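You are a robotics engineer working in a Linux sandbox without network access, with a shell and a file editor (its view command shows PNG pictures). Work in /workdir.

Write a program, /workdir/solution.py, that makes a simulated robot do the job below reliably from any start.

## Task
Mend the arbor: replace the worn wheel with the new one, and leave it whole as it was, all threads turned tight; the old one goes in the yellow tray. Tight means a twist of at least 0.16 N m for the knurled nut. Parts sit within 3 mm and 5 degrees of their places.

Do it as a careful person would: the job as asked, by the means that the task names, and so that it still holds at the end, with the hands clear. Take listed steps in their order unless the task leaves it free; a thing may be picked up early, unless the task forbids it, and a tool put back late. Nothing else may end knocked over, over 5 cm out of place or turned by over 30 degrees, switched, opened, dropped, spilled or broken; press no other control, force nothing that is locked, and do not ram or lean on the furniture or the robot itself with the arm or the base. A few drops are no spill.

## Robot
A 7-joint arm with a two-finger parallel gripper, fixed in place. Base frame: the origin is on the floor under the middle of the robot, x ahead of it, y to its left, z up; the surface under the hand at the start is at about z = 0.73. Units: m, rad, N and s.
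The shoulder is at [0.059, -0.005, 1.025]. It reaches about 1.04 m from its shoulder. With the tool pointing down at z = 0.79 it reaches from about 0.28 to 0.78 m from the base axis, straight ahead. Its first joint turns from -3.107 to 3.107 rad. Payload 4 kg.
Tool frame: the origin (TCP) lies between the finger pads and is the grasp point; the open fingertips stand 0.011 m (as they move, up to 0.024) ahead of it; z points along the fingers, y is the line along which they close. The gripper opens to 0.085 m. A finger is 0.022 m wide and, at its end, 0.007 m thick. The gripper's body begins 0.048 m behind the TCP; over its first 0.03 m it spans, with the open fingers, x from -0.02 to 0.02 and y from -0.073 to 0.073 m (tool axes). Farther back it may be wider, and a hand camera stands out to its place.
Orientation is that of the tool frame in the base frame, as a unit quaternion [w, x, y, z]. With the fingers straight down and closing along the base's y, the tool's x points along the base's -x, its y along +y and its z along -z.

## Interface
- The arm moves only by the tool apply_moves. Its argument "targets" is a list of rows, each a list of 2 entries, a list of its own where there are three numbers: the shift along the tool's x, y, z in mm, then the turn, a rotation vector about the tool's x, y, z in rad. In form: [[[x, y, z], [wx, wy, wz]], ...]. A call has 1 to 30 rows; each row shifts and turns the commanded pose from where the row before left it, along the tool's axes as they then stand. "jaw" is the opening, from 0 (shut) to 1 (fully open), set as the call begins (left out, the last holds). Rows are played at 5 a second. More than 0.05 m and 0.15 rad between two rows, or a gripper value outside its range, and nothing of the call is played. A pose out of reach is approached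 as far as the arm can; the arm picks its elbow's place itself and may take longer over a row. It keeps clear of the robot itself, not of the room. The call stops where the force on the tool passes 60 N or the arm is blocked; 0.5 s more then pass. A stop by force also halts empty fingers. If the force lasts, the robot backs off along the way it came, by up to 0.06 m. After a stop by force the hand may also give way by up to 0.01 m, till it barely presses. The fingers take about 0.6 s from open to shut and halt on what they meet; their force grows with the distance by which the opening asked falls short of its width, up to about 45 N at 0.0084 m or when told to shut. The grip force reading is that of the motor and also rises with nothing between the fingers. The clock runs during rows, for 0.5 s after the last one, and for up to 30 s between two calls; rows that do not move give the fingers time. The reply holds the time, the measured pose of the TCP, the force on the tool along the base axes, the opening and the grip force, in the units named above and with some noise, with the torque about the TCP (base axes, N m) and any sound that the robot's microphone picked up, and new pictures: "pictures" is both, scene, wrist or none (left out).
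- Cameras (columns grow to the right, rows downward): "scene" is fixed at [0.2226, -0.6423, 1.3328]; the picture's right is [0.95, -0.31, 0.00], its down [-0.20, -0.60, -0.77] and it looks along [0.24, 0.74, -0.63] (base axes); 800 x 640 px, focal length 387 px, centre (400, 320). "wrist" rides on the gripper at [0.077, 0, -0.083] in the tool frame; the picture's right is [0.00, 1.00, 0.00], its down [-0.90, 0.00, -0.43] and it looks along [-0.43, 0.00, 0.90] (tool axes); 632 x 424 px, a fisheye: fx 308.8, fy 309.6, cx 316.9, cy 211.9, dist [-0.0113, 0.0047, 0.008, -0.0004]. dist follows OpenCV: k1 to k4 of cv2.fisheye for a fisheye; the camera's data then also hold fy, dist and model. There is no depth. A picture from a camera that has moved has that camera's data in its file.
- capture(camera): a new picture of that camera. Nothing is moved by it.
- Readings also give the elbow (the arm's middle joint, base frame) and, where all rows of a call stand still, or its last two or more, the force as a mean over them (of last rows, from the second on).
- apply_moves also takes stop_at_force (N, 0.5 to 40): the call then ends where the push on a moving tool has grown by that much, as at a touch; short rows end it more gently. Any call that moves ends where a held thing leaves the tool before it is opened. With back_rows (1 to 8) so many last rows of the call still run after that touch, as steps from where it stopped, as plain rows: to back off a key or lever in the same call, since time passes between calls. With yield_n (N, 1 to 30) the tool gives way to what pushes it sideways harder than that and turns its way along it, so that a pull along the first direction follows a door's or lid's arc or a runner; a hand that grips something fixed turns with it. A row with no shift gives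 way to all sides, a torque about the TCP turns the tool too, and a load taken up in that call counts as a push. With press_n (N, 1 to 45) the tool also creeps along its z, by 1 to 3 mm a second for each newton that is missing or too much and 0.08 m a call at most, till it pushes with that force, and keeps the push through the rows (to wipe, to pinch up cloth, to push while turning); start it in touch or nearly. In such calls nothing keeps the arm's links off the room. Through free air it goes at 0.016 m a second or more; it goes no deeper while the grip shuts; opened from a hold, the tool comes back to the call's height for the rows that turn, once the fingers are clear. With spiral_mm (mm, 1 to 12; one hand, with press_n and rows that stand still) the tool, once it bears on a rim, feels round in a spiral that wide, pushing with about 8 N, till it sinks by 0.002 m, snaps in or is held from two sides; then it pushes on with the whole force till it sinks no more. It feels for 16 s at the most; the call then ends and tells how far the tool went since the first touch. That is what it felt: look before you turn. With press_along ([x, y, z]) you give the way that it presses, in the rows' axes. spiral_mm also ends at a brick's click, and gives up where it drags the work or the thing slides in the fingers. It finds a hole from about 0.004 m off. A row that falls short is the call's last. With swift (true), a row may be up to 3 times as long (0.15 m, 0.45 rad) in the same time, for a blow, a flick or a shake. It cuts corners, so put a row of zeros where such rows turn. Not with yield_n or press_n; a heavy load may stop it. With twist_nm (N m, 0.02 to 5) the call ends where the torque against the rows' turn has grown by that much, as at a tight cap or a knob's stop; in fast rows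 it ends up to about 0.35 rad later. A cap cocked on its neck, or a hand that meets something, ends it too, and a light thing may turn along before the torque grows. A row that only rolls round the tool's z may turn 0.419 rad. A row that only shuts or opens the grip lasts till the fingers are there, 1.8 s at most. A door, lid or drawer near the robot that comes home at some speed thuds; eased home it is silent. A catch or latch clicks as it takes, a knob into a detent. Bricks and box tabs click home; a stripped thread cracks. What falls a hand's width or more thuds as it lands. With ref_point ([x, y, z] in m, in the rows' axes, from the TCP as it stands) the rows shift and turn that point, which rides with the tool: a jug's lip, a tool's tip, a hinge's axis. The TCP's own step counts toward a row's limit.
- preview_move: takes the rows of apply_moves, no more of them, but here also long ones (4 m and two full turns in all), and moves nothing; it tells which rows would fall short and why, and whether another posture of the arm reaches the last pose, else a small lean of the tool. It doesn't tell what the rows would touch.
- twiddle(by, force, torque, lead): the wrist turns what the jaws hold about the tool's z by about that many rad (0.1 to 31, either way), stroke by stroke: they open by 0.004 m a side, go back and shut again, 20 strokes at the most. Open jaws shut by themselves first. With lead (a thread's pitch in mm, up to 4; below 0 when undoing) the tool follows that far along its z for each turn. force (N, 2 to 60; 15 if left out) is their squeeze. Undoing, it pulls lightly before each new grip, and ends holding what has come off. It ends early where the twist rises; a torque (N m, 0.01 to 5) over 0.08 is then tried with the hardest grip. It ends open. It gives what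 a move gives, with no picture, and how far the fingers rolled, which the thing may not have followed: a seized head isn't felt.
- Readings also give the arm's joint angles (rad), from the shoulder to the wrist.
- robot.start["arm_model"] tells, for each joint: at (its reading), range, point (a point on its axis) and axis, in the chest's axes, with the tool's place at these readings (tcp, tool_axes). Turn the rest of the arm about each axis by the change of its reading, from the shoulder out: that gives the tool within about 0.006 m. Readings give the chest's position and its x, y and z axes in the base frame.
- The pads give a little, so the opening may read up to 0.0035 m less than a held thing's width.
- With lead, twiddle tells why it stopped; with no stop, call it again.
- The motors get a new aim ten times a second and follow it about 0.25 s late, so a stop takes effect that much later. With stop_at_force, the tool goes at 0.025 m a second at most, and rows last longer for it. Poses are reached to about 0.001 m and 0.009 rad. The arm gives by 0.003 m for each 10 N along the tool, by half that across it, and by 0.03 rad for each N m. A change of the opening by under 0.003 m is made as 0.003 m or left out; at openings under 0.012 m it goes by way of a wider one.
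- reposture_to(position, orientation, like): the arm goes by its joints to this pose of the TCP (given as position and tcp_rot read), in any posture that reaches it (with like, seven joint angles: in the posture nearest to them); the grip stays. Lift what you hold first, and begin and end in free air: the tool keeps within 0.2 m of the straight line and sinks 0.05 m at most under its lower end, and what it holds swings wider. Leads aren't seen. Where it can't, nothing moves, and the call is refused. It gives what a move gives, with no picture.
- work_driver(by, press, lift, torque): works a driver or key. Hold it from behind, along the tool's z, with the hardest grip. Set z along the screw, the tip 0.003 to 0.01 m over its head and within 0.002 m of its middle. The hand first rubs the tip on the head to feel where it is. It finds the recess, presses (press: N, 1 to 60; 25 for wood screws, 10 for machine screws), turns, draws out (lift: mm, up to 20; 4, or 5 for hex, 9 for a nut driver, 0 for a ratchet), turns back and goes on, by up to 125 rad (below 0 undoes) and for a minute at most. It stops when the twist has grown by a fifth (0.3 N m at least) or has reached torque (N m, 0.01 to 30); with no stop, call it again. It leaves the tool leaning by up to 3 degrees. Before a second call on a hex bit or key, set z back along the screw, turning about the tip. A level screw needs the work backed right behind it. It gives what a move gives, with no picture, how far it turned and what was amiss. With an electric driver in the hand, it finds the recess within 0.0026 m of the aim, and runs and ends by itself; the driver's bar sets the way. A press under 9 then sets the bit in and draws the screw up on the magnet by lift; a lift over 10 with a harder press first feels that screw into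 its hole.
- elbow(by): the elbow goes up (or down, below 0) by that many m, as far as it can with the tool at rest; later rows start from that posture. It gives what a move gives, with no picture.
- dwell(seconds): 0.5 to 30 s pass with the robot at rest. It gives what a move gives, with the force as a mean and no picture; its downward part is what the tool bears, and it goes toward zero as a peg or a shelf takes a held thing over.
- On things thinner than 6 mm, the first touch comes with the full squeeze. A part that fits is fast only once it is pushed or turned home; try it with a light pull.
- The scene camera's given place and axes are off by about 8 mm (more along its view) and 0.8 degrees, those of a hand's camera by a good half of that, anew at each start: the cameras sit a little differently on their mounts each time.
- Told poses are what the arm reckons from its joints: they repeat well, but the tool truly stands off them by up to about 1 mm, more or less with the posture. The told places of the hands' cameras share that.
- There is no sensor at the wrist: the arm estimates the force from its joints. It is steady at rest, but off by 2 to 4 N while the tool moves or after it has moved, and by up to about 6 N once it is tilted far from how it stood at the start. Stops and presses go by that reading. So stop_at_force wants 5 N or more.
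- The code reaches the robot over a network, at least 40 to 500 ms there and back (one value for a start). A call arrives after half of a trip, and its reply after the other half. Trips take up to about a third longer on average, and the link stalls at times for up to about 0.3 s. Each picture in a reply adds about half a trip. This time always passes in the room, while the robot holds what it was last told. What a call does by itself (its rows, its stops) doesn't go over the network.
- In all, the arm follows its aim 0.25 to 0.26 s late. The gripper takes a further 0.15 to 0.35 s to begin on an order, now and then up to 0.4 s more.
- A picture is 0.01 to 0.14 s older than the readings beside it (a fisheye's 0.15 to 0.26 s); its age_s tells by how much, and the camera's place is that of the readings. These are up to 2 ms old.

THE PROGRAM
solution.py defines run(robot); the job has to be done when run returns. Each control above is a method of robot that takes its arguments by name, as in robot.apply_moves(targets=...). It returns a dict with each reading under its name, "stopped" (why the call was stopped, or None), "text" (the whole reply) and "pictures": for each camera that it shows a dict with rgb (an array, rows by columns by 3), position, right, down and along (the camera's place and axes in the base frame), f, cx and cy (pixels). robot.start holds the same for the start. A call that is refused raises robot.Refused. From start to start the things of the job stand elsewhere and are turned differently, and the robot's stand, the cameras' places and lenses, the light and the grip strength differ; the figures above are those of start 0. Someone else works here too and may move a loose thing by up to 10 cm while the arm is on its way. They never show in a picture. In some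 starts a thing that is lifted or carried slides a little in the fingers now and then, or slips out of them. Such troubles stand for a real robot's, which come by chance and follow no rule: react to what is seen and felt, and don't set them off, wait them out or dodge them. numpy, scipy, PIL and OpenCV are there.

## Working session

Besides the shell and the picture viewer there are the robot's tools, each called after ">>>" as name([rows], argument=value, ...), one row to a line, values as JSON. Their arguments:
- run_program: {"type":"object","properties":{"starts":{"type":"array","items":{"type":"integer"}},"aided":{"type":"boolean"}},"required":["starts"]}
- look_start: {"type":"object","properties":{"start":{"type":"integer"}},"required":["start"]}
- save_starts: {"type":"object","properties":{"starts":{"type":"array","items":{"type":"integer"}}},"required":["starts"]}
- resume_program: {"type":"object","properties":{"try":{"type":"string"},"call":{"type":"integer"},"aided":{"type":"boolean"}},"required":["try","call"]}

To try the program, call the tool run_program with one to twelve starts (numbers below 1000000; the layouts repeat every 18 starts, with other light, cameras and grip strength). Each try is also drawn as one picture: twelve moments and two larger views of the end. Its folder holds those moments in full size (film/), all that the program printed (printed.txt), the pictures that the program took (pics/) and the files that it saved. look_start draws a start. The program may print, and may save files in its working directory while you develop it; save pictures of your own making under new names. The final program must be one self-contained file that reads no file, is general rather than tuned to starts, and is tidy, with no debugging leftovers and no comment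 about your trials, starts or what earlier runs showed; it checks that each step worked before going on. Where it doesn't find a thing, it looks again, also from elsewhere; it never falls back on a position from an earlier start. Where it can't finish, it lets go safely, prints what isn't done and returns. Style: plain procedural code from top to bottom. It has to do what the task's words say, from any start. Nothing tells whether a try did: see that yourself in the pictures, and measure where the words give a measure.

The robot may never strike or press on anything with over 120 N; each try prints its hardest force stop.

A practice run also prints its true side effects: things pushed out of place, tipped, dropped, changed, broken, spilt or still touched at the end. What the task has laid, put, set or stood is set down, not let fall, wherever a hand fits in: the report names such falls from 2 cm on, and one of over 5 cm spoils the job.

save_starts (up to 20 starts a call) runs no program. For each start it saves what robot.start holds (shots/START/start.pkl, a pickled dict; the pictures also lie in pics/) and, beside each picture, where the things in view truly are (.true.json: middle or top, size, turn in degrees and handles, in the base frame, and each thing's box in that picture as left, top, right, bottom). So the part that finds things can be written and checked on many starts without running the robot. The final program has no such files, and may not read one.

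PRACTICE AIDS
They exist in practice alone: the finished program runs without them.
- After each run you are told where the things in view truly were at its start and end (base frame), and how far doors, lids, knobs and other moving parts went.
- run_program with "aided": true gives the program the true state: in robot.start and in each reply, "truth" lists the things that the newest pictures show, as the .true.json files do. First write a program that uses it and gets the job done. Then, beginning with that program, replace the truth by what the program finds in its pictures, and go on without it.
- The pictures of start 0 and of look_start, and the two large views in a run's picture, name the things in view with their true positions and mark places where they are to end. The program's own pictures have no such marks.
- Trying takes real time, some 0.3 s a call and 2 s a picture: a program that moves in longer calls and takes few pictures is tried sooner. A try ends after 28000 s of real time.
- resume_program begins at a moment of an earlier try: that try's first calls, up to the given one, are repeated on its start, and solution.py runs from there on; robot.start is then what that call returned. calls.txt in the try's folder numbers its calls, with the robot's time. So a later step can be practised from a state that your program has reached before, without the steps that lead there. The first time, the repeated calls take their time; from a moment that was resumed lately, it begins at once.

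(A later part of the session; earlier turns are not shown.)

>>> run_program(starts=[18,19,22,27,33,35], aided=true)

```text
start 18: the program ran to its end; ended at 44 s after 14 calls; force stops 0; side effects: none; picture: runs/007_start18/film.png
truly, at the start (base frame, m): arbor middle [0.569, 0.021, 0.796], turned -80.0 degrees; new wheel middle [0.49, 0.233, 0.747], turned -4.0 degrees; arbor flange middle [0.569, 0.021, 0.844], turned -80.0 degrees; knurled nut middle [0.569, 0.021, 0.857], turned -80.0 degrees; worn wheel middle [0.569, 0.021, 0.83], turned -80.0 degrees; tray top [0.51, -0.231, 0.734], turned -98.0 degrees; yellow tray middle [0.51, -0.231, 0.745], turned -98.0 degrees
truly, at the end (base frame, m): arbor middle [0.569, 0.021, 0.796], turned -80.0 degrees; new wheel middle [0.49, 0.233, 0.747], turned -4.0 degrees; arbor flange middle [0.569, 0.021, 0.844], turned -80.0 degrees; knurled nut middle [0.569, 0.021, 0.857], turned -80.0 degrees; worn wheel middle [0.569, 0.021, 0.83], turned -80.0 degrees; tray top [0.51, -0.231, 0.734], turned -98.0 degrees; end stop middle [0.775, 0.005, 0.752], turned -103.0 degrees; yellow tray middle [0.51, -0.231, 0.745], turned -98.0 degrees; wheel board middle [0.53, 0.241, 0.74], turned -110.0 degrees; spacer bar middle [0.915, -0.215, 0.734], turned -5.0 degrees
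time_s: 9.1 | position: [0.5499, -0.0, 1.0795] | tcp_rot: [0.001, 1.0, 0.0, -0.001] | contact_force: [-0.4, 2.0, 1.8] | wrist_torque: [-0.18, 0.05, 0.04] | width: 0.0853 | gripper_force: 0.1 | joint angles: [0.007, 0.433, 0.014, 1.194, -0.003, 1.517, 0.007] | elbow: [0.2371, -0.0041, 1.407] | chest position: [0.0001, 0.0001, 1.0249] | chest axes: [[1.0, 0.0, 0.0], [0.0, 1.0, 0.0], [0.0, 0.0, 1.0]]
survey [0.64 0.   1.05] 3.14 0.25 reach 0.5992 err [-0.5  0.1  0.1] [0.002 0.001 0.   ] [0.003, 0.476, 0.012, 1.251, -0.009, 1.166, 0.009] [-0.2, 0.9, 0.0] 10.8 None 
survey [ 0.64 -0.2   1.05] 3.14 0.25 reach 0.6317 err [-0.1 -0.8 -0.1] [0.002 0.001 0.002] [-0.374, 0.576, 0.016, 1.084, -0.108, 1.253, 0.408] [1.3, 3.0, 1.5] 12.9 None 
survey [0.64 0.2  1.05] 3.14 0.25 reach 0.6317 err [0.1 0.1 0. ] [0.002 0.001 0.   ] [0.384, 0.574, 0.017, 1.086, 0.084, 1.25, -0.389] [3.4, -1.3, 1.0] 16.1 None 
wheel [0.49  0.233 0.867] 3.14 0 reach 0.512 err [-0.4  0.1  0.1] [-0.    -0.002  0.004] [0.473, 0.611, -0.033, 1.621, 0.024, 0.911, -0.518] [0.5, 0.5, 0.5] 18.4 None 
wheel [0.49  0.233 0.797] 3.14 0 reach 0.4958 err [-0.1 -0.2  0.2] [-0.    -0.002  0.004] [0.476, 0.726, -0.028, 1.682, 0.026, 0.737, -0.52] [0.4, 0.1, 1.0] 19.9 None 
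None [0.43  0.233 0.92 ] 3.14 0 reach 0.4827 err [-0.3 -0.1  0.1] [0.    0.    0.004] [0.532, 0.436, -0.038, 1.731, 0.019, 0.974, -0.581] [2.3, 0.4, 0.8] 21.9 None 
arbor [0.509 0.021 0.937] 3.14 0.1 reach 0.4729 err [-0.6  0.1 -0.1] [ 0.002  0.    -0.002] [0.065, 0.375, 0.028, 1.773, -0.01, 0.894, -0.033] [1.0, 1.1, 1.8] 24.1 None 
arbor [0.569 0.021 0.895] 3.14 0.0 reach 0.5401 err [-0.3  0.2 -0.3] [-0.002 -0.002 -0.004] [0.059, 0.613, 0.031, 1.51, -0.019, 1.021, -0.021] [0.2, -0.5, 0.3] 25.6 None 
arbor [0.569 0.021 0.895] 1.04 0.0 reach 0.5401 err [-0.2  0.1  0. ] [-0.001  0.002  0.002] [0.382, 0.656, 0.572, 1.522, -0.384, 1.079, -1.824] [0.3, 1.0, -0.4] 29.8 None 
arbor [0.569 0.021 0.895] 5.24 0.0 reach 0.5401 err [-0.1  0.3  0. ] [-0.001 -0.002 -0.003] [-0.269, 0.675, -0.52, 1.499, 0.365, 1.061, 1.766] [-0.1, -1.3, 1.7] 37.5 None 
arbor [0.559 0.061 0.895] 3.94 0.0 reach 0.5338 err [0.  0.6 0.3] [ 0.004 -0.     0.003] [0.003, 0.611, -0.187, 1.527, 0.122, 1.018, 0.576] [0.3, -1.7, -0.2] 40.7 None 
arbor [ 0.559 -0.019  0.895] 2.34 0.0 reach 0.5306 err [-0.5  0.3  0.6] [ 0.004  0.    -0.001] [0.105, 0.59, 0.23, 1.56, -0.154, 1.007, -0.627] [-0.6, 1.8, 0.2] 44.2 None

start 19: the program ran to its end; ended at 43 s after 14 calls; force stops 0; side effects: none; picture: runs/007_start19/film.png
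truly, at the start (base frame, m): arbor middle [0.754, -0.11, 0.796], turned -150.0 degrees; new wheel middle [0.68, 0.043, 0.747], turned 128.0 degrees; arbor flange middle [0.754, -0.11, 0.844], turned -150.0 degrees; knurled nut middle [0.754, -0.11, 0.857], turned -150.0 degrees; worn wheel middle [0.754, -0.11, 0.83], turned -150.0 degrees; tray top [0.709, -0.343, 0.734], turned -90.0 degrees; wheel board middle [0.71, 0.157, 0.74], turned -66.0 degrees
truly, at the end (base frame, m): arbor middle [0.754, -0.11, 0.796], turned -150.0 degrees; new wheel middle [0.68, 0.043, 0.747], turned 128.0 degrees; arbor flange middle [0.754, -0.11, 0.844], turned -150.0 degrees; knurled nut middle [0.754, -0.11, 0.857], turned -150.0 degrees; worn wheel middle [0.754, -0.11, 0.83], turned -150.0 degrees; tray top [0.709, -0.343, 0.734], turned -90.0 degrees; end stop middle [0.925, -0.095, 0.752], turned -103.0 degrees; yellow tray middle [0.709, -0.343, 0.745], turned -90.0 degrees; wheel board middle [0.71, 0.157, 0.74], turned -66.0 degrees; spacer bar middle [1.065, -0.315, 0.734], turned -5.0 degrees
time_s: 7.6 | position: [0.5505, -0.0003, 1.0795] | tcp_rot: [0.0, 1.0, -0.001, -0.003] | contact_force: [-0.7, 0.4, -0.3] | wrist_torque: [0.02, -0.15, 0.21] | width: 0.0852 | gripper_force: 0.0 | joint angles: [0.007, 0.436, 0.016, 1.189, -0.007, 1.522, 0.007] | elbow: [0.2379, -0.0038, 1.4059] | chest position: [-0.0002, -0.0, 1.0247] | chest axes: [[1.0, 0.0, 0.0], [0.0, 1.0, 0.0], [0.0, 0.0, 1.0]]
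survey [0.64 0.   1.05] 3.14 0.25 reach 0.5992 err [-0.3 -0.5  0.1] [ 0.     0.001 -0.   ] [0.005, 0.475, 0.014, 1.253, -0.01, 1.162, 0.01] [-1.7, -1.7, 0.1] 9.3 None 
survey [ 0.64 -0.2   1.05] 3.14 0.25 reach 0.6317 err [-0.4 -0.5  0.1] [0.002 0.001 0.   ] [-0.374, 0.572, 0.017, 1.089, -0.11, 1.248, 0.41] [-0.9, -0.7, -0.6] 11.4 None 
survey [0.64 0.2  1.05] 3.14 0.25 reach 0.6317 err [0.1 0.5 0.1] [ 0.     0.001 -0.   ] [0.386, 0.574, 0.019, 1.087, 0.086, 1.246, -0.389] [-0.4, -1.5, 1.5] 14.5 None 
wheel [0.68  0.043 0.867] 3.14 0 reach 0.6397 err [-0.1  0.6  0.2] [ 0.002  0.002 -0.004] [0.063, 0.892, -0.009, 1.044, 0.005, 1.204, -0.068] [0.2, 0.1, -0.1] 17.0 None 
wheel [0.68  0.043 0.797] 3.14 0 reach 0.6268 err [-0.5 -0.5 -0.3] [ 0.     0.    -0.004] [0.063, 0.972, -0.007, 1.117, 0.005, 1.051, -0.066] [-0.4, -1.2, 0.4] 18.6 None 
None [0.62  0.043 0.92 ] 3.14 0 reach 0.5977 err [-0.2  0.6  0.6] [ 0.002  0.002 -0.004] [0.068, 0.696, -0.012, 1.26, 0.009, 1.183, -0.079] [-0.7, -0.5, 1.0] 20.5 None 
arbor [ 0.694 -0.11   0.937] 3.14 0.1 reach 0.6513 err [ 0.3 -0.3  0.5] [ 0.    -0.002 -0.002] [-0.188, 0.819, -0.012, 0.969, -0.01, 1.26, 0.185] [-1.0, -0.1, 0.1] 22.5 None 
arbor [ 0.754 -0.11   0.895] 3.14 0.0 reach 0.7252 err [0.  0.2 0. ] [ 0.002  0.004 -0.002] [-0.159, 1.173, 0.01, 0.346, -0.014, 1.62, 0.164] [-1.5, -0.5, 0.6] 24.3 None 
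arbor [ 0.754 -0.11   0.895] 1.04 0.0 reach 0.7252 err [ 0.1  0.3 -0.3] [ 0.004  0.    -0.004] [-0.124, 1.169, 0.215, 0.354, -0.195, 1.621, -1.897] [-2.0, -0.6, 0.5] 28.4 None 
arbor [ 0.754 -0.11   0.895] 5.24 0.0 reach 0.7252 err [0.  0.2 0.3] [-0.002  0.001  0.001] [-0.185, 1.187, -0.178, 0.326, 0.162, 1.634, 2.227] [-0.2, -0.4, -0.3] 36.2 None 
arbor [ 0.744 -0.07   0.895] 3.94 0.0 reach 0.7106 err [-0.4  0.4  0.7] [0.002 0.001 0.003] [-0.11, 1.094, -0.028, 0.518, 0.024, 1.531, 0.894] [-0.3, -0.5, 0.4] 39.3 None 
arbor [ 0.744 -0.15   0.895] 2.34 0.0 reach 0.7229 err [-0.7  0.2 -0.4] [0.003 0.001 0.003] [-0.188, 1.15, 0.169, 0.394, -0.157, 1.599, -0.55] [-0.7, 0.3, 1.4] 42.9 None

start 22: the program ran to its end; ended at 49 s after 14 calls; force stops 0; side effects: none; picture: runs/007_start22/film.png
truly, at the start (base frame, m): arbor middle [0.675, -0.137, 0.796], turned -61.0 degrees; new wheel middle [0.778, 0.06, 0.746], turned -127.0 degrees; arbor flange middle [0.675, -0.137, 0.844], turned -61.0 degrees; knurled nut middle [0.675, -0.137, 0.857], turned -61.0 degrees; worn wheel middle [0.675, -0.137, 0.83], turned -61.0 degrees; tray top [0.7, -0.359, 0.734], turned -93.0 degrees; wheel board middle [0.695, 0.073, 0.74], turned -82.0 degrees
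truly, at the end (base frame, m): arbor middle [0.675, -0.137, 0.796], turned -61.0 degrees; new wheel middle [0.778, 0.06, 0.746], turned -127.0 degrees; arbor flange middle [0.675, -0.137, 0.844], turned -61.0 degrees; knurled nut middle [0.675, -0.137, 0.857], turned -61.0 degrees; worn wheel middle [0.675, -0.137, 0.83], turned -61.0 degrees; tray top [0.7, -0.359, 0.734], turned -93.0 degrees; yellow tray middle [0.7, -0.359, 0.745], turned -93.0 degrees; end stop middle [0.925, -0.145, 0.752], turned -103.0 degrees; wheel board middle [0.695, 0.073, 0.74], turned -82.0 degrees
time_s: 8.0 | position: [0.5497, 0.0004, 1.0795] | tcp_rot: [0.002, 1.0, 0.002, 0.0] | contact_force: [0.1, 0.4, 0.3] | wrist_torque: [-0.06, -0.01, 0.44] | width: 0.0853 | gripper_force: 0.1 | joint angles: [0.003, 0.431, 0.007, 1.196, 0.0, 1.515, 0.005] | elbow: [0.236, -0.0051, 1.407] | chest position: [0.0, 0.0002, 1.0247] | chest axes: [[1.0, 0.0, 0.0], [0.0, 1.0, 0.0], [0.0, 0.0, 1.0]]
survey [0.64 0.   1.05] 3.14 0.25 reach 0.5992 err [ 0.  -0.5  0.1] [-0.002  0.001 -0.   ] [0.002, 0.476, 0.007, 1.25, -0.003, 1.166, 0.005] [0.6, 0.3, 0.3] 9.9 None 
survey [ 0.64 -0.2   1.05] 3.14 0.25 reach 0.6317 err [ 0.  -0.5  0.1] [-0.002  0.001 -0.   ] [-0.375, 0.574, 0.01, 1.087, -0.103, 1.248, 0.405] [0.6, 0.9, 0.6] 12.5 None 
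survey [0.64 0.2  1.05] 3.14 0.25 reach 0.6317 err [0.2 0.4 0. ] [-0.002 -0.001 -0.   ] [0.384, 0.576, 0.012, 1.084, 0.091, 1.251, -0.393] [0.2, 0.5, 0.7] 16.1 None 
wheel [0.766 0.06  0.865] 3.14 0.1 reach 0.6938 err [-0.1 -0.2  0.4] [ 0.002  0.004 -0.004] [0.084, 1.061, -0.009, 0.689, 0.016, 1.286, -0.087] [0.9, 1.1, 0.2] 19.0 None 
wheel [0.778 0.06  0.796] 3.14 0 reach 0.725 err [-0.3  0.3 -0.2] [ 0.002 -0.    -0.004] [0.08, 1.314, -0.003, 0.342, 0.002, 1.485, -0.079] [0.2, 0.8, 0.0] 21.1 None 
None [0.718 0.06  0.92 ] 3.14 0 reach 0.6917 err [-0.3  0.1  0. ] [ 0.002  0.002 -0.004] [0.084, 0.972, -0.012, 0.702, 0.009, 1.466, -0.089] [0.1, 0.4, 0.1] 23.4 None 
arbor [ 0.615 -0.137  0.937] 3.14 0.1 reach 0.5847 err [-0.3  0.3  0.3] [-0.002 -0.002 -0.   ] [-0.276, 0.637, -0.035, 1.318, -0.002, 1.091, 0.25] [-0.6, 1.2, 0.2] 26.0 None 
arbor [ 0.675 -0.137  0.895] 3.14 0.0 reach 0.6551 err [ 0.2 -0.3 -0.5] [-0.    -0.002 -0.   ] [-0.225, 0.894, -0.012, 0.948, 0.01, 1.3, 0.215] [-0.3, 1.0, -0.1] 28.0 None 
arbor [ 0.675 -0.137  0.895] 1.04 0.0 reach 0.6551 err [0.  0.5 0. ] [ 0.001 -0.002 -0.001] [-0.044, 0.908, 0.44, 0.969, -0.356, 1.328, -1.686] [0.2, 0.3, -0.8] 32.6 None 
arbor [ 0.675 -0.137  0.895] 5.24 0.0 reach 0.6551 err [-0.3  0.3 -0.2] [-0.002 -0.003  0.001] [-0.398, 0.934, -0.457, 0.949, 0.377, 1.325, 2.119] [0.8, -0.1, -0.4] 41.1 None 
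arbor [ 0.665 -0.097  0.895] 3.94 0.0 reach 0.6385 err [-0.1  0.1  0.1] [ 0.001 -0.002 -0.001] [-0.237, 0.855, -0.175, 1.042, 0.138, 1.257, 0.88] [-0.4, -0.4, 0.0] 44.7 None 
arbor [ 0.665 -0.177  0.895] 2.34 0.0 reach 0.6554 err [ 0.4  0.6 -0.2] [ 0.003 -0.003  0.006] [-0.213, 0.894, 0.185, 0.953, -0.152, 1.309, -0.435] [0.6, 1.3, 0.0] 48.7 None

start 27: the program ran to its end; ended at 44 s after 14 calls; force stops 0; side effects: none; picture: runs/007_start27/film.png
truly, at the start (base frame, m): arbor middle [0.765, -0.058, 0.796], turned -43.0 degrees; new wheel middle [0.7, 0.226, 0.747], turned 178.0 degrees; arbor flange middle [0.765, -0.058, 0.844], turned -43.0 degrees; knurled nut middle [0.765, -0.058, 0.857], turned -43.0 degrees; worn wheel middle [0.765, -0.058, 0.83], turned -43.0 degrees; tray top [0.676, -0.287, 0.734], turned -72.0 degrees; yellow tray middle [0.676, -0.287, 0.745], turned -72.0 degrees
truly, at the end (base frame, m): arbor middle [0.765, -0.058, 0.796], turned -43.0 degrees; new wheel middle [0.7, 0.226, 0.747], turned 178.0 degrees; arbor flange middle [0.765, -0.058, 0.844], turned -43.0 degrees; knurled nut middle [0.765, -0.058, 0.857], turned -43.0 degrees; worn wheel middle [0.765, -0.058, 0.83], turned -43.0 degrees; tray top [0.676, -0.287, 0.734], turned -72.0 degrees; end stop middle [0.925, -0.045, 0.752], turned -103.0 degrees; yellow tray middle [0.676, -0.287, 0.745], turned -72.0 degrees; wheel board middle [0.689, 0.18, 0.74], turned -80.0 degrees; spacer bar middle [1.065, -0.265, 0.734], turned -5.0 degrees
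time_s: 8.5 | position: [0.5503, 0.0, 1.0799] | tcp_rot: [0.001, 1.0, -0.002, 0.001] | contact_force: [0.1, 0.5, 0.7] | wrist_torque: [-0.07, -0.04, 0.1] | width: 0.0853 | gripper_force: 0.1 | joint angles: [-0.017, 0.431, -0.026, 1.196, 0.012, 1.511, -0.01] | elbow: [0.2359, -0.0079, 1.407] | chest position: [0.0002, 0.0001, 1.025] | chest axes: [[1.0, 0.0, 0.0], [0.0, 1.0, 0.0], [0.0, 0.0, 1.0]]
survey [0.64 0.   1.05] 3.14 0.25 reach 0.5992 err [-0.2  0.3 -0.1] [ 0.001 -0.001  0.004] [-0.017, 0.478, -0.024, 1.246, 0.012, 1.169, -0.01] [-0.1, 0.7, 1.8] 10.1 None 
survey [ 0.64 -0.2   1.05] 3.14 0.25 reach 0.6317 err [-0.3 -0.5 -0.1] [-0.     0.001  0.002] [-0.391, 0.576, -0.019, 1.086, -0.084, 1.25, 0.393] [0.1, 0.9, 2.5] 12.3 None 
survey [0.64 0.2  1.05] 3.14 0.25 reach 0.6317 err [-0.1  0.   0. ] [-0.     0.001  0.002] [0.368, 0.574, -0.014, 1.084, 0.105, 1.251, -0.401] [-1.2, 1.5, 2.6] 15.4 None 
wheel [0.7   0.226 0.867] 3.14 0 reach 0.6954 err [-0.1  0.2 -0.3] [0.002 0.002 0.002] [0.326, 1.065, -0.035, 0.674, 0.028, 1.4, -0.349] [-0.8, 1.3, 0.7] 17.5 None 
wheel [0.7   0.226 0.797] 3.14 0 reach 0.6836 err [-0.1  0.2 -0.2] [0.002 0.002 0.002] [0.326, 1.126, -0.031, 0.768, 0.03, 1.244, -0.351] [0.6, 0.7, -0.6] 19.0 None 
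None [0.64  0.226 0.92 ] 3.14 0 reach 0.6552 err [-0.4 -0.5 -0.2] [0.002 0.002 0.002] [0.353, 0.85, -0.038, 0.958, 0.028, 1.332, -0.386] [-1.5, 3.4, 0.9] 20.9 None 
arbor [ 0.705 -0.058  0.937] 3.14 0.1 reach 0.6549 err [-0.4 -0.2 -0.1] [0.004 0.002 0.002] [-0.115, 0.826, -0.04, 0.956, 0.019, 1.26, 0.082] [1.1, 1.0, 2.3] 23.5 None 
arbor [ 0.765 -0.058  0.895] 3.14 0.0 reach 0.7298 err [-0.4  0.2  0. ] [0.    0.006 0.002] [-0.086, 1.203, -0.016, 0.281, 0.014, 1.655, 0.08] [0.4, 2.6, 0.5] 25.4 None 
arbor [ 0.765 -0.058  0.895] 1.04 0.0 reach 0.7298 err [ 0.   0.2 -0.1] [0.003 0.002 0.002] [-0.066, 1.206, 0.141, 0.269, -0.131, 1.667, -1.998] [-0.7, -0.1, 3.0] 29.5 None 
arbor [ 0.765 -0.058  0.895] 5.24 0.0 reach 0.7298 err [ 0.  -0.3  0.1] [-0.002  0.001  0.004] [-0.101, 1.223, -0.157, 0.239, 0.147, 1.681, 2.161] [0.8, -0.8, 0.3] 37.4 None 
arbor [ 0.755 -0.018  0.895] 3.94 0.0 reach 0.718 err [ 0.2  0.2 -0.1] [-0.002  0.004  0.003] [-0.035, 1.129, -0.037, 0.445, 0.033, 1.566, 0.817] [-0.2, 1.7, 2.1] 40.5 None 
arbor [ 0.755 -0.098  0.895] 2.34 0.0 reach 0.7245 err [-0.3  0.1 -0.5] [0.004 0.    0.001] [-0.12, 1.162, 0.143, 0.368, -0.134, 1.611, -0.63] [-0.3, 1.8, 1.6] 44.0 None

start 33: the program ran to its end; ended at 44 s after 14 calls; force stops 0; side effects: none; picture: runs/007_start33/film.png
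truly, at the start (base frame, m): arbor middle [0.651, -0.042, 0.796], turned -119.0 degrees; new wheel middle [0.517, 0.225, 0.747], turned -57.0 degrees; arbor flange middle [0.651, -0.042, 0.844], turned -119.0 degrees; knurled nut middle [0.651, -0.042, 0.857], turned -119.0 degrees; worn wheel middle [0.651, -0.042, 0.83], turned -119.0 degrees; tray top [0.53, -0.293, 0.734], turned -64.0 degrees; wheel board middle [0.557, 0.201, 0.74], turned -123.0 degrees
truly, at the end (base frame, m): arbor middle [0.651, -0.042, 0.796], turned -119.0 degrees; new wheel middle [0.517, 0.225, 0.747], turned -57.0 degrees; arbor flange middle [0.651, -0.042, 0.844], turned -119.0 degrees; knurled nut middle [0.651, -0.042, 0.857], turned -119.0 degrees; worn wheel middle [0.651, -0.042, 0.83], turned -119.0 degrees; tray top [0.53, -0.293, 0.734], turned -64.0 degrees; end stop middle [0.775, -0.045, 0.752], turned -103.0 degrees; yellow tray middle [0.53, -0.293, 0.745], turned -64.0 degrees; wheel board middle [0.557, 0.201, 0.74], turned -123.0 degrees; spacer bar middle [0.915, -0.265, 0.734], turned -5.0 degrees
time_s: 7.9 | position: [0.5501, -0.0003, 1.0802] | tcp_rot: [0.0, 1.0, 0.003, 0.001] | contact_force: [-1.1, 1.3, -0.4] | wrist_torque: [-0.36, -0.14, 0.24] | width: 0.0853 | gripper_force: 0.0 | joint angles: [0.017, 0.431, 0.035, 1.196, -0.014, 1.513, 0.019] | elbow: [0.2359, -0.0018, 1.407] | chest position: [0.0002, 0.0001, 1.0248] | chest axes: [[1.0, 0.0, 0.0], [0.0, 1.0, 0.0], [0.0, 0.0, 1.0]]
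survey [0.64 0.   1.05] 3.14 0.25 reach 0.5992 err [-0.3  0.1  0. ] [-0.    -0.001  0.004] [0.019, 0.476, 0.035, 1.25, -0.019, 1.169, 0.012] [-0.5, 0.2, 0.1] 9.6 None 
survey [ 0.64 -0.2   1.05] 3.14 0.25 reach 0.6317 err [-0.2 -0.8 -0.4] [-0.    -0.001  0.004] [-0.363, 0.576, 0.037, 1.086, -0.119, 1.253, 0.412] [-1.7, 1.2, -0.4] 11.8 None 
survey [0.64 0.2  1.05] 3.14 0.25 reach 0.6317 err [ 0.1  0.7 -0.1] [-0.    -0.001  0.004] [0.394, 0.576, 0.035, 1.082, 0.075, 1.253, -0.386] [-0.4, 0.0, -0.6] 15.0 None 
wheel [0.517 0.225 0.867] 3.14 0 reach 0.5314 err [ 0.1  0.7 -0.1] [ 0.     0.002 -0.   ] [0.447, 0.649, -0.016, 1.546, 0.012, 0.944, -0.466] [-1.7, -0.9, 0.0] 17.4 None 
wheel [0.517 0.225 0.797] 3.14 0 reach 0.5159 err [-0.7  0.1  0.1] [ 0.     0.002 -0.   ] [0.449, 0.756, -0.012, 1.611, 0.014, 0.773, -0.468] [-0.5, 0.1, -0.4] 19.0 None 
None [0.457 0.225 0.92 ] 3.14 0 reach 0.5001 err [-0.4  0.3  0.2] [ 0.     0.002 -0.   ] [0.501, 0.471, -0.019, 1.67, 0.012, 0.998, -0.525] [-0.5, 0.5, 0.1] 21.0 None 
arbor [ 0.591 -0.042  0.937] 3.14 0.1 reach 0.5479 err [ 0.  -0.5  0.2] [0.002 0.002 0.002] [-0.07, 0.548, 0.03, 1.478, -0.031, 1.014, 0.106] [-0.3, 0.5, -0.2] 23.7 None 
arbor [ 0.651 -0.042  0.895] 3.14 0.0 reach 0.6191 err [-0.3  0.6  0.2] [0.    0.004 0.002] [-0.052, 0.789, 0.038, 1.161, -0.03, 1.19, 0.089] [-0.7, 0.2, 0.3] 25.3 None 
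arbor [ 0.651 -0.042  0.895] 1.04 0.0 reach 0.6191 err [0.4 0.4 0.6] [ 0.001 -0.002 -0.004] [0.18, 0.827, 0.531, 1.168, -0.405, 1.244, -1.763] [-1.4, -0.3, 0.9] 29.5 None 
arbor [ 0.651 -0.042  0.895] 5.24 0.0 reach 0.6191 err [ 0.  -0.3  0.8] [-0.002  0.001  0.003] [-0.291, 0.845, -0.468, 1.138, 0.363, 1.236, 1.943] [-1.0, 0.9, 0.3] 37.4 None 
arbor [ 0.641 -0.002  0.895] 3.94 0.0 reach 0.6081 err [-0.1  0.2  0.1] [0.001 0.003 0.001] [-0.087, 0.775, -0.161, 1.203, 0.119, 1.171, 0.724] [-0.1, 0.5, -1.2] 40.6 None 
arbor [ 0.641 -0.082  0.895] 2.34 0.0 reach 0.6136 err [-0.8  0.5  0. ] [-0.001 -0.002  0.004] [-0.03, 0.782, 0.229, 1.187, -0.173, 1.192, -0.546] [-2.0, 0.1, 0.5] 44.2 None

start 35: the program ran to its end; ended at 42 s after 14 calls; force stops 0; side effects: none; picture: runs/007_start35/film.png
truly, at the start (base frame, m): arbor middle [0.646, 0.081, 0.796], turned -84.0 degrees; new wheel middle [0.515, 0.216, 0.746], turned 37.0 degrees; arbor flange middle [0.646, 0.081, 0.844], turned -84.0 degrees; knurled nut middle [0.646, 0.081, 0.857], turned -84.0 degrees; worn wheel middle [0.646, 0.081, 0.83], turned -84.0 degrees; tray top [0.574, -0.197, 0.734], turned -71.0 degrees; wheel board middle [0.595, 0.285, 0.74], turned -90.0 degrees
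truly, at the end (base frame, m): arbor middle [0.646, 0.081, 0.796], turned -84.0 degrees; new wheel middle [0.515, 0.216, 0.746], turned 37.0 degrees; arbor flange middle [0.646, 0.081, 0.844], turned -84.0 degrees; knurled nut middle [0.646, 0.081, 0.857], turned -84.0 degrees; worn wheel middle [0.646, 0.081, 0.83], turned -84.0 degrees; tray top [0.574, -0.197, 0.734], turned -71.0 degrees; end stop middle [0.825, 0.055, 0.752], turned -103.0 degrees; yellow tray middle [0.574, -0.197, 0.745], turned -71.0 degrees; wheel board middle [0.595, 0.285, 0.74], turned -90.0 degrees; spacer bar middle [0.965, -0.165, 0.734], turned -5.0 degrees
time_s: 8.1 | position: [0.5502, 0.0001, 1.0803] | tcp_rot: [-0.002, 1.0, 0.002, 0.001] | contact_force: [-1.2, -1.8, 0.5] | wrist_torque: [0.43, 0.14, -0.09] | width: 0.0852 | gripper_force: 0.0 | joint angles: [0.005, 0.429, 0.017, 1.197, -0.012, 1.513, 0.014] | elbow: [0.2349, -0.004, 1.4071] | chest position: [0.0001, 0.0, 1.0247] | chest axes: [[1.0, 0.0, 0.0], [0.0, 1.0, 0.0], [0.0, 0.0, 1.0]]
survey [0.64 0.   1.05] 3.14 0.25 reach 0.5992 err [-0.4 -0.1 -0.5] [-0.004  0.001 -0.002] [0.01, 0.476, 0.019, 1.251, -0.007, 1.164, 0.01] [-2.8, -1.7, 2.0] 9.7 None 
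survey [ 0.64 -0.2   1.05] 3.14 0.25 reach 0.6317 err [0.4 0.  0.3] [ 0.    -0.001 -0.002] [-0.37, 0.574, 0.021, 1.084, -0.11, 1.251, 0.41] [-0.5, -1.1, 1.7] 11.8 None 
survey [0.64 0.2  1.05] 3.14 0.25 reach 0.6317 err [-0.1  0.   0.1] [-0.002 -0.001 -0.002] [0.387, 0.574, 0.021, 1.086, 0.084, 1.25, -0.386] [-1.5, -1.4, 1.8] 14.8 None 
wheel [0.515 0.216 0.866] 3.14 0 reach 0.5257 err [0.  0.2 0. ] [-0.    -0.002  0.002] [0.424, 0.641, -0.026, 1.566, 0.017, 0.935, -0.457] [-0.7, -1.5, 0.0] 17.1 None 
wheel [0.515 0.216 0.796] 3.14 0 reach 0.5101 err [-0.2  0.2  0. ] [-0.    -0.002  0.002] [0.426, 0.75, -0.023, 1.628, 0.021, 0.764, -0.459] [-1.4, -2.4, 0.5] 18.6 None 
None [0.455 0.216 0.92 ] 3.14 0 reach 0.4945 err [-0.3  0.2 -0.2] [-0.    -0.002  0.002] [0.475, 0.463, -0.031, 1.689, 0.016, 0.991, -0.513] [1.7, -1.7, 0.2] 20.5 None 
arbor [0.586 0.081 0.937] 3.14 0.1 reach 0.5478 err [-0.2  0.1  0. ] [ 0.002 -0.002  0.004] [0.164, 0.55, 0.009, 1.478, 0.012, 1.018, -0.166] [-1.4, -1.7, 1.0] 22.5 None 
arbor [0.646 0.081 0.895] 3.14 0.0 reach 0.6182 err [ 0.1  0.3 -0.2] [0.002 0.004 0.002] [0.14, 0.789, 0.009, 1.162, -0.007, 1.187, -0.133] [-1.6, -1.5, 1.1] 23.9 None 
arbor [0.646 0.081 0.895] 1.04 0.0 reach 0.6182 err [ 0.2  0.4 -0.2] [ 0.001 -0.002 -0.001] [0.379, 0.82, 0.506, 1.176, -0.386, 1.234, -1.984] [-3.1, -1.6, 2.5] 28.0 None 
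arbor [0.646 0.081 0.895] 5.24 0.0 reach 0.6182 err [0.3 0.6 0.2] [-0.003  0.002  0.001] [-0.093, 0.846, -0.49, 1.145, 0.38, 1.234, 1.721] [1.2, -1.6, 0.6] 35.7 None 
arbor [0.636 0.121 0.895] 3.94 0.0 reach 0.6153 err [-0.3  0.2 -0.6] [0.    0.004 0.001] [0.115, 0.792, -0.182, 1.173, 0.136, 1.183, 0.506] [1.1, -0.8, 0.3] 38.8 None 
arbor [0.636 0.041 0.895] 2.34 0.0 reach 0.6047 err [0.6 0.3 0. ] [0.004 0.    0.003] [0.175, 0.757, 0.208, 1.234, -0.159, 1.161, -0.763] [-0.2, -0.1, -0.8] 42.3 None
```

```bash
cd /workdir; ls runs; ls runs/*start27; cat runs/*start27/printed.txt runs/*start33/printed.txt | cut -c1-330
```

```text
002_start0
003_start0
004_start0
005_start0
006_start0
007_start18
007_start19
007_start22
007_start27
007_start33
007_start35
calls.txt
film
film.png
log.pkl
pics
printed.txt
solution.py
time_s: 8.5 | position: [0.5503, 0.0, 1.0799] | tcp_rot: [0.001, 1.0, -0.002, 0.001] | contact_force: [0.1, 0.5, 0.7] | wrist_torque: [-0.07, -0.04, 0.1] | width: 0.0853 | gripper_force: 0.1 | joint angles: [-0.017, 0.431, -0.026, 1.196, 0.012, 1.511, -0.01] | elbow: [0.2359, -0.0079, 1.407] | chest position: [0.0002, 0.0001, 1.
survey [0.64 0.   1.05] 3.14 0.25 reach 0.5992 err [-0.2  0.3 -0.1] [ 0.001 -0.001  0.004] [-0.017, 0.478, -0.024, 1.246, 0.012, 1.169, -0.01] [-0.1, 0.7, 1.8] 10.1 None 
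survey [ 0.64 -0.2   1.05] 3.14 0.25 reach 0.6317 err [-0.3 -0.5 -0.1] [-0.     0.001  0.002] [-0.391, 0.576, -0.019, 1.086, -0.084, 1.25, 0.393] [0.1, 0.9, 2.5] 12.3 None 
survey [0.64 0.2  1.05] 3.14 0.25 reach 0.6317 err [-0.1  0.   0. ] [-0.     0.001  0.002] [0.368, 0.574, -0.014, 1.084, 0.105, 1.251, -0.401] [-1.2, 1.5, 2.6] 15.4 None 
wheel [0.7   0.226 0.867] 3.14 0 reach 0.6954 err [-0.1  0.2 -0.3] [0.002 0.002 0.002] [0.326, 1.065, -0.035, 0.674, 0.028, 1.4, -0.349] [-0.8, 1.3, 0.7] 17.5 None 
wheel [0.7   0.226 0.797] 3.14 0 reach 0.6836 err [-0.1  0.2 -0.2] [0.002 0.002 0.002] [0.326, 1.126, -0.031, 0.768, 0.03, 1.244, -0.351] [0.6, 0.7, -0.6] 19.0 None 
None [0.64  0.226 0.92 ] 3.14 0 reach 0.6552 err [-0.4 -0.5 -0.2] [0.002 0.002 0.002] [0.353, 0.85, -0.038, 0.958, 0.028, 1.332, -0.386] [-1.5, 3.4, 0.9] 20.9 None 
arbor [ 0.705 -0.058  0.937] 3.14 0.1 reach 0.6549 err [-0.4 -0.2 -0.1] [0.004 0.002 0.002] [-0.115, 0.826, -0.04, 0.956, 0.019, 1.26, 0.082] [1.1, 1.0, 2.3] 23.5 None 
arbor [ 0.765 -0.058  0.895] 3.14 0.0 reach 0.7298 err [-0.4  0.2  0. ] [0.    0.006 0.002] [-0.086, 1.203, -0.016, 0.281, 0.014, 1.655, 0.08] [0.4, 2.6, 0.5] 25.4 None 
arbor [ 0.765 -0.058  0.895] 1.04 0.0 reach 0.7298 err [ 0.   0.2 -0.1] [0.003 0.002 0.002] [-0.066, 1.206, 0.141, 0.269, -0.131, 1.667, -1.998] [-0.7, -0.1, 3.0] 29.5 None 
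arbor [ 0.765 -0.058  0.895] 5.24 0.0 reach 0.7298 err [ 0.  -0.3  0.1] [-0.002  0.001  0.004] [-0.101, 1.223, -0.157, 0.239, 0.147, 1.681, 2.161] [0.8, -0.8, 0.3] 37.4 None 
arbor [ 0.755 -0.018  0.895] 3.94 0.0 reach 0.718 err [ 0.2  0.2 -0.1] [-0.002  0.004  0.003] [-0.035, 1.129, -0.037, 0.445, 0.033, 1.566, 0.817] [-0.2, 1.7, 2.1] 40.5 None 
arbor [ 0.755 -0.098  0.895] 2.34 0.0 reach 0.7245 err [-0.3  0.1 -0.5] [0.004 0.    0.001] [-0.12, 1.162, 0.143, 0.368, -0.134, 1.611, -0.63] [-0.3, 1.8, 1.6] 44.0 None 
time_s: 7.9 | position: [0.5501, -0.0003, 1.0802] | tcp_rot: [0.0, 1.0, 0.003, 0.001] | contact_force: [-1.1, 1.3, -0.4] | wrist_torque: [-0.36, -0.14, 0.24] | width: 0.0853 | gripper_force: 0.0 | joint angles: [0.017, 0.431, 0.035, 1.196, -0.014, 1.513, 0.019] | elbow: [0.2359, -0.0018, 1.407] | chest position: [0.0002, 0.0001,
survey [0.64 0.   1.05] 3.14 0.25 reach 0.5992 err [-0.3  0.1  0. ] [-0.    -0.001  0.004] [0.019, 0.476, 0.035, 1.25, -0.019, 1.169, 0.012] [-0.5, 0.2, 0.1] 9.6 None 
survey [ 0.64 -0.2   1.05] 3.14 0.25 reach 0.6317 err [-0.2 -0.8 -0.4] [-0.    -0.001  0.004] [-0.363, 0.576, 0.037, 1.086, -0.119, 1.253, 0.412] [-1.7, 1.2, -0.4] 11.8 None 
survey [0.64 0.2  1.05] 3.14 0.25 reach 0.6317 err [ 0.1  0.7 -0.1] [-0.    -0.001  0.004] [0.394, 0.576, 0.035, 1.082, 0.075, 1.253, -0.386] [-0.4, 0.0, -0.6] 15.0 None 
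wheel [0.517 0.225 0.867] 3.14 0 reach 0.5314 err [ 0.1  0.7 -0.1] [ 0.     0.002 -0.   ] [0.447, 0.649, -0.016, 1.546, 0.012, 0.944, -0.466] [-1.7, -0.9, 0.0] 17.4 None 
wheel [0.517 0.225 0.797] 3.14 0 reach 0.5159 err [-0.7  0.1  0.1] [ 0.     0.002 -0.   ] [0.449, 0.756, -0.012, 1.611, 0.014, 0.773, -0.468] [-0.5, 0.1, -0.4] 19.0 None 
None [0.457 0.225 0.92 ] 3.14 0 reach 0.5001 err [-0.4  0.3  0.2] [ 0.     0.002 -0.   ] [0.501, 0.471, -0.019, 1.67, 0.012, 0.998, -0.525] [-0.5, 0.5, 0.1] 21.0 None 
arbor [ 0.591 -0.042  0.937] 3.14 0.1 reach 0.5479 err [ 0.  -0.5  0.2] [0.002 0.002 0.002] [-0.07, 0.548, 0.03, 1.478, -0.031, 1.014, 0.106] [-0.3, 0.5, -0.2] 23.7 None 
arbor [ 0.651 -0.042  0.895] 3.14 0.0 reach 0.6191 err [-0.3  0.6  0.2] [0.    0.004 0.002] [-0.052, 0.789, 0.038, 1.161, -0.03, 1.19, 0.089] [-0.7, 0.2, 0.3] 25.3 None 
arbor [ 0.651 -0.042  0.895] 1.04 0.0 reach 0.6191 err [0.4 0.4 0.6] [ 0.001 -0.002 -0.004] [0.18, 0.827, 0.531, 1.168, -0.405, 1.244, -1.763] [-1.4, -0.3, 0.9] 29.5 None 
arbor [ 0.651 -0.042  0.895] 5.24 0.0 reach 0.6191 err [ 0.  -0.3  0.8] [-0.002  0.001  0.003] [-0.291, 0.845, -0.468, 1.138, 0.363, 1.236, 1.943] [-1.0, 0.9, 0.3] 37.4 None 
arbor [ 0.641 -0.002  0.895] 3.94 0.0 reach 0.6081 err [-0.1  0.2  0.1] [0.001 0.003 0.001] [-0.087, 0.775, -0.161, 1.203, 0.119, 1.171, 0.724] [-0.1, 0.5, -1.2] 40.6 None 
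arbor [ 0.641 -0.082  0.895] 2.34 0.0 reach 0.6136 err [-0.8  0.5  0. ] [-0.001 -0.002  0.004] [-0.03, 0.782, 0.229, 1.187, -0.173, 1.192, -0.546] [-2.0, 0.1, 0.5] 44.2 None 
```

```bash
cd /workdir; cat > dev/lg.py <<'EOF'
import pickle, glob, cv2, numpy as np
from PIL import Image, ImageDraw
def load(d):
    L = pickle.load(open(d + '/log.pkl', 'rb'))
    for t, r in L:
        for c in r.get('pictures', {}).values():
            if c['rgb'].ndim < 3: c['rgb'] = cv2.imdecode(c['rgb'], 1)
    return L
def mont(ims, cols, out='/tmp/a.png', sc=1.0, labels=None):
    ims = [np.asarray(i) for i in ims]
    ims = [np.dstack([i]*3) if i.ndim == 2 else i for i in ims]
    ims = [Image.fromarray(np.clip(i,0,255).astype(np.uint8)) for i in ims]
    if sc != 1: ims = [i.resize((int(i.width*sc), int(i.height*sc)), Image.BICUBIC) for i in ims]
    W = max(i.width for i in ims); H = max(i.height for i in ims)
    m = Image.new('RGB', (W*cols, H*((len(ims)+cols-1)//cols)))
    for k, i in enumerate(ims):
        if labels: ImageDraw.Draw(i).text((3,3), str(labels[k]), fill=(255,255,0))
        m.paste(i, ((k%cols)*W, (k//cols)*H))
    m.save(out)
EOF
cd dev; python3 -c "
from lg import *
ims=[];a=[]
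for d in sorted(glob.glob('../runs/007*')):
    L=load(d)
    ims+=[L[i][1]['pictures']['wrist']['rgb'] for i in (0,2,4)]
    a+=[L[i][1]['pictures']['wrist']['rgb'][150:310,240:400] for i in (6,7,8)]
mont(ims,3,sc=0.7); mont(a,6,'/tmp/b.png',sc=2)
"
```

```text
(no output)
```

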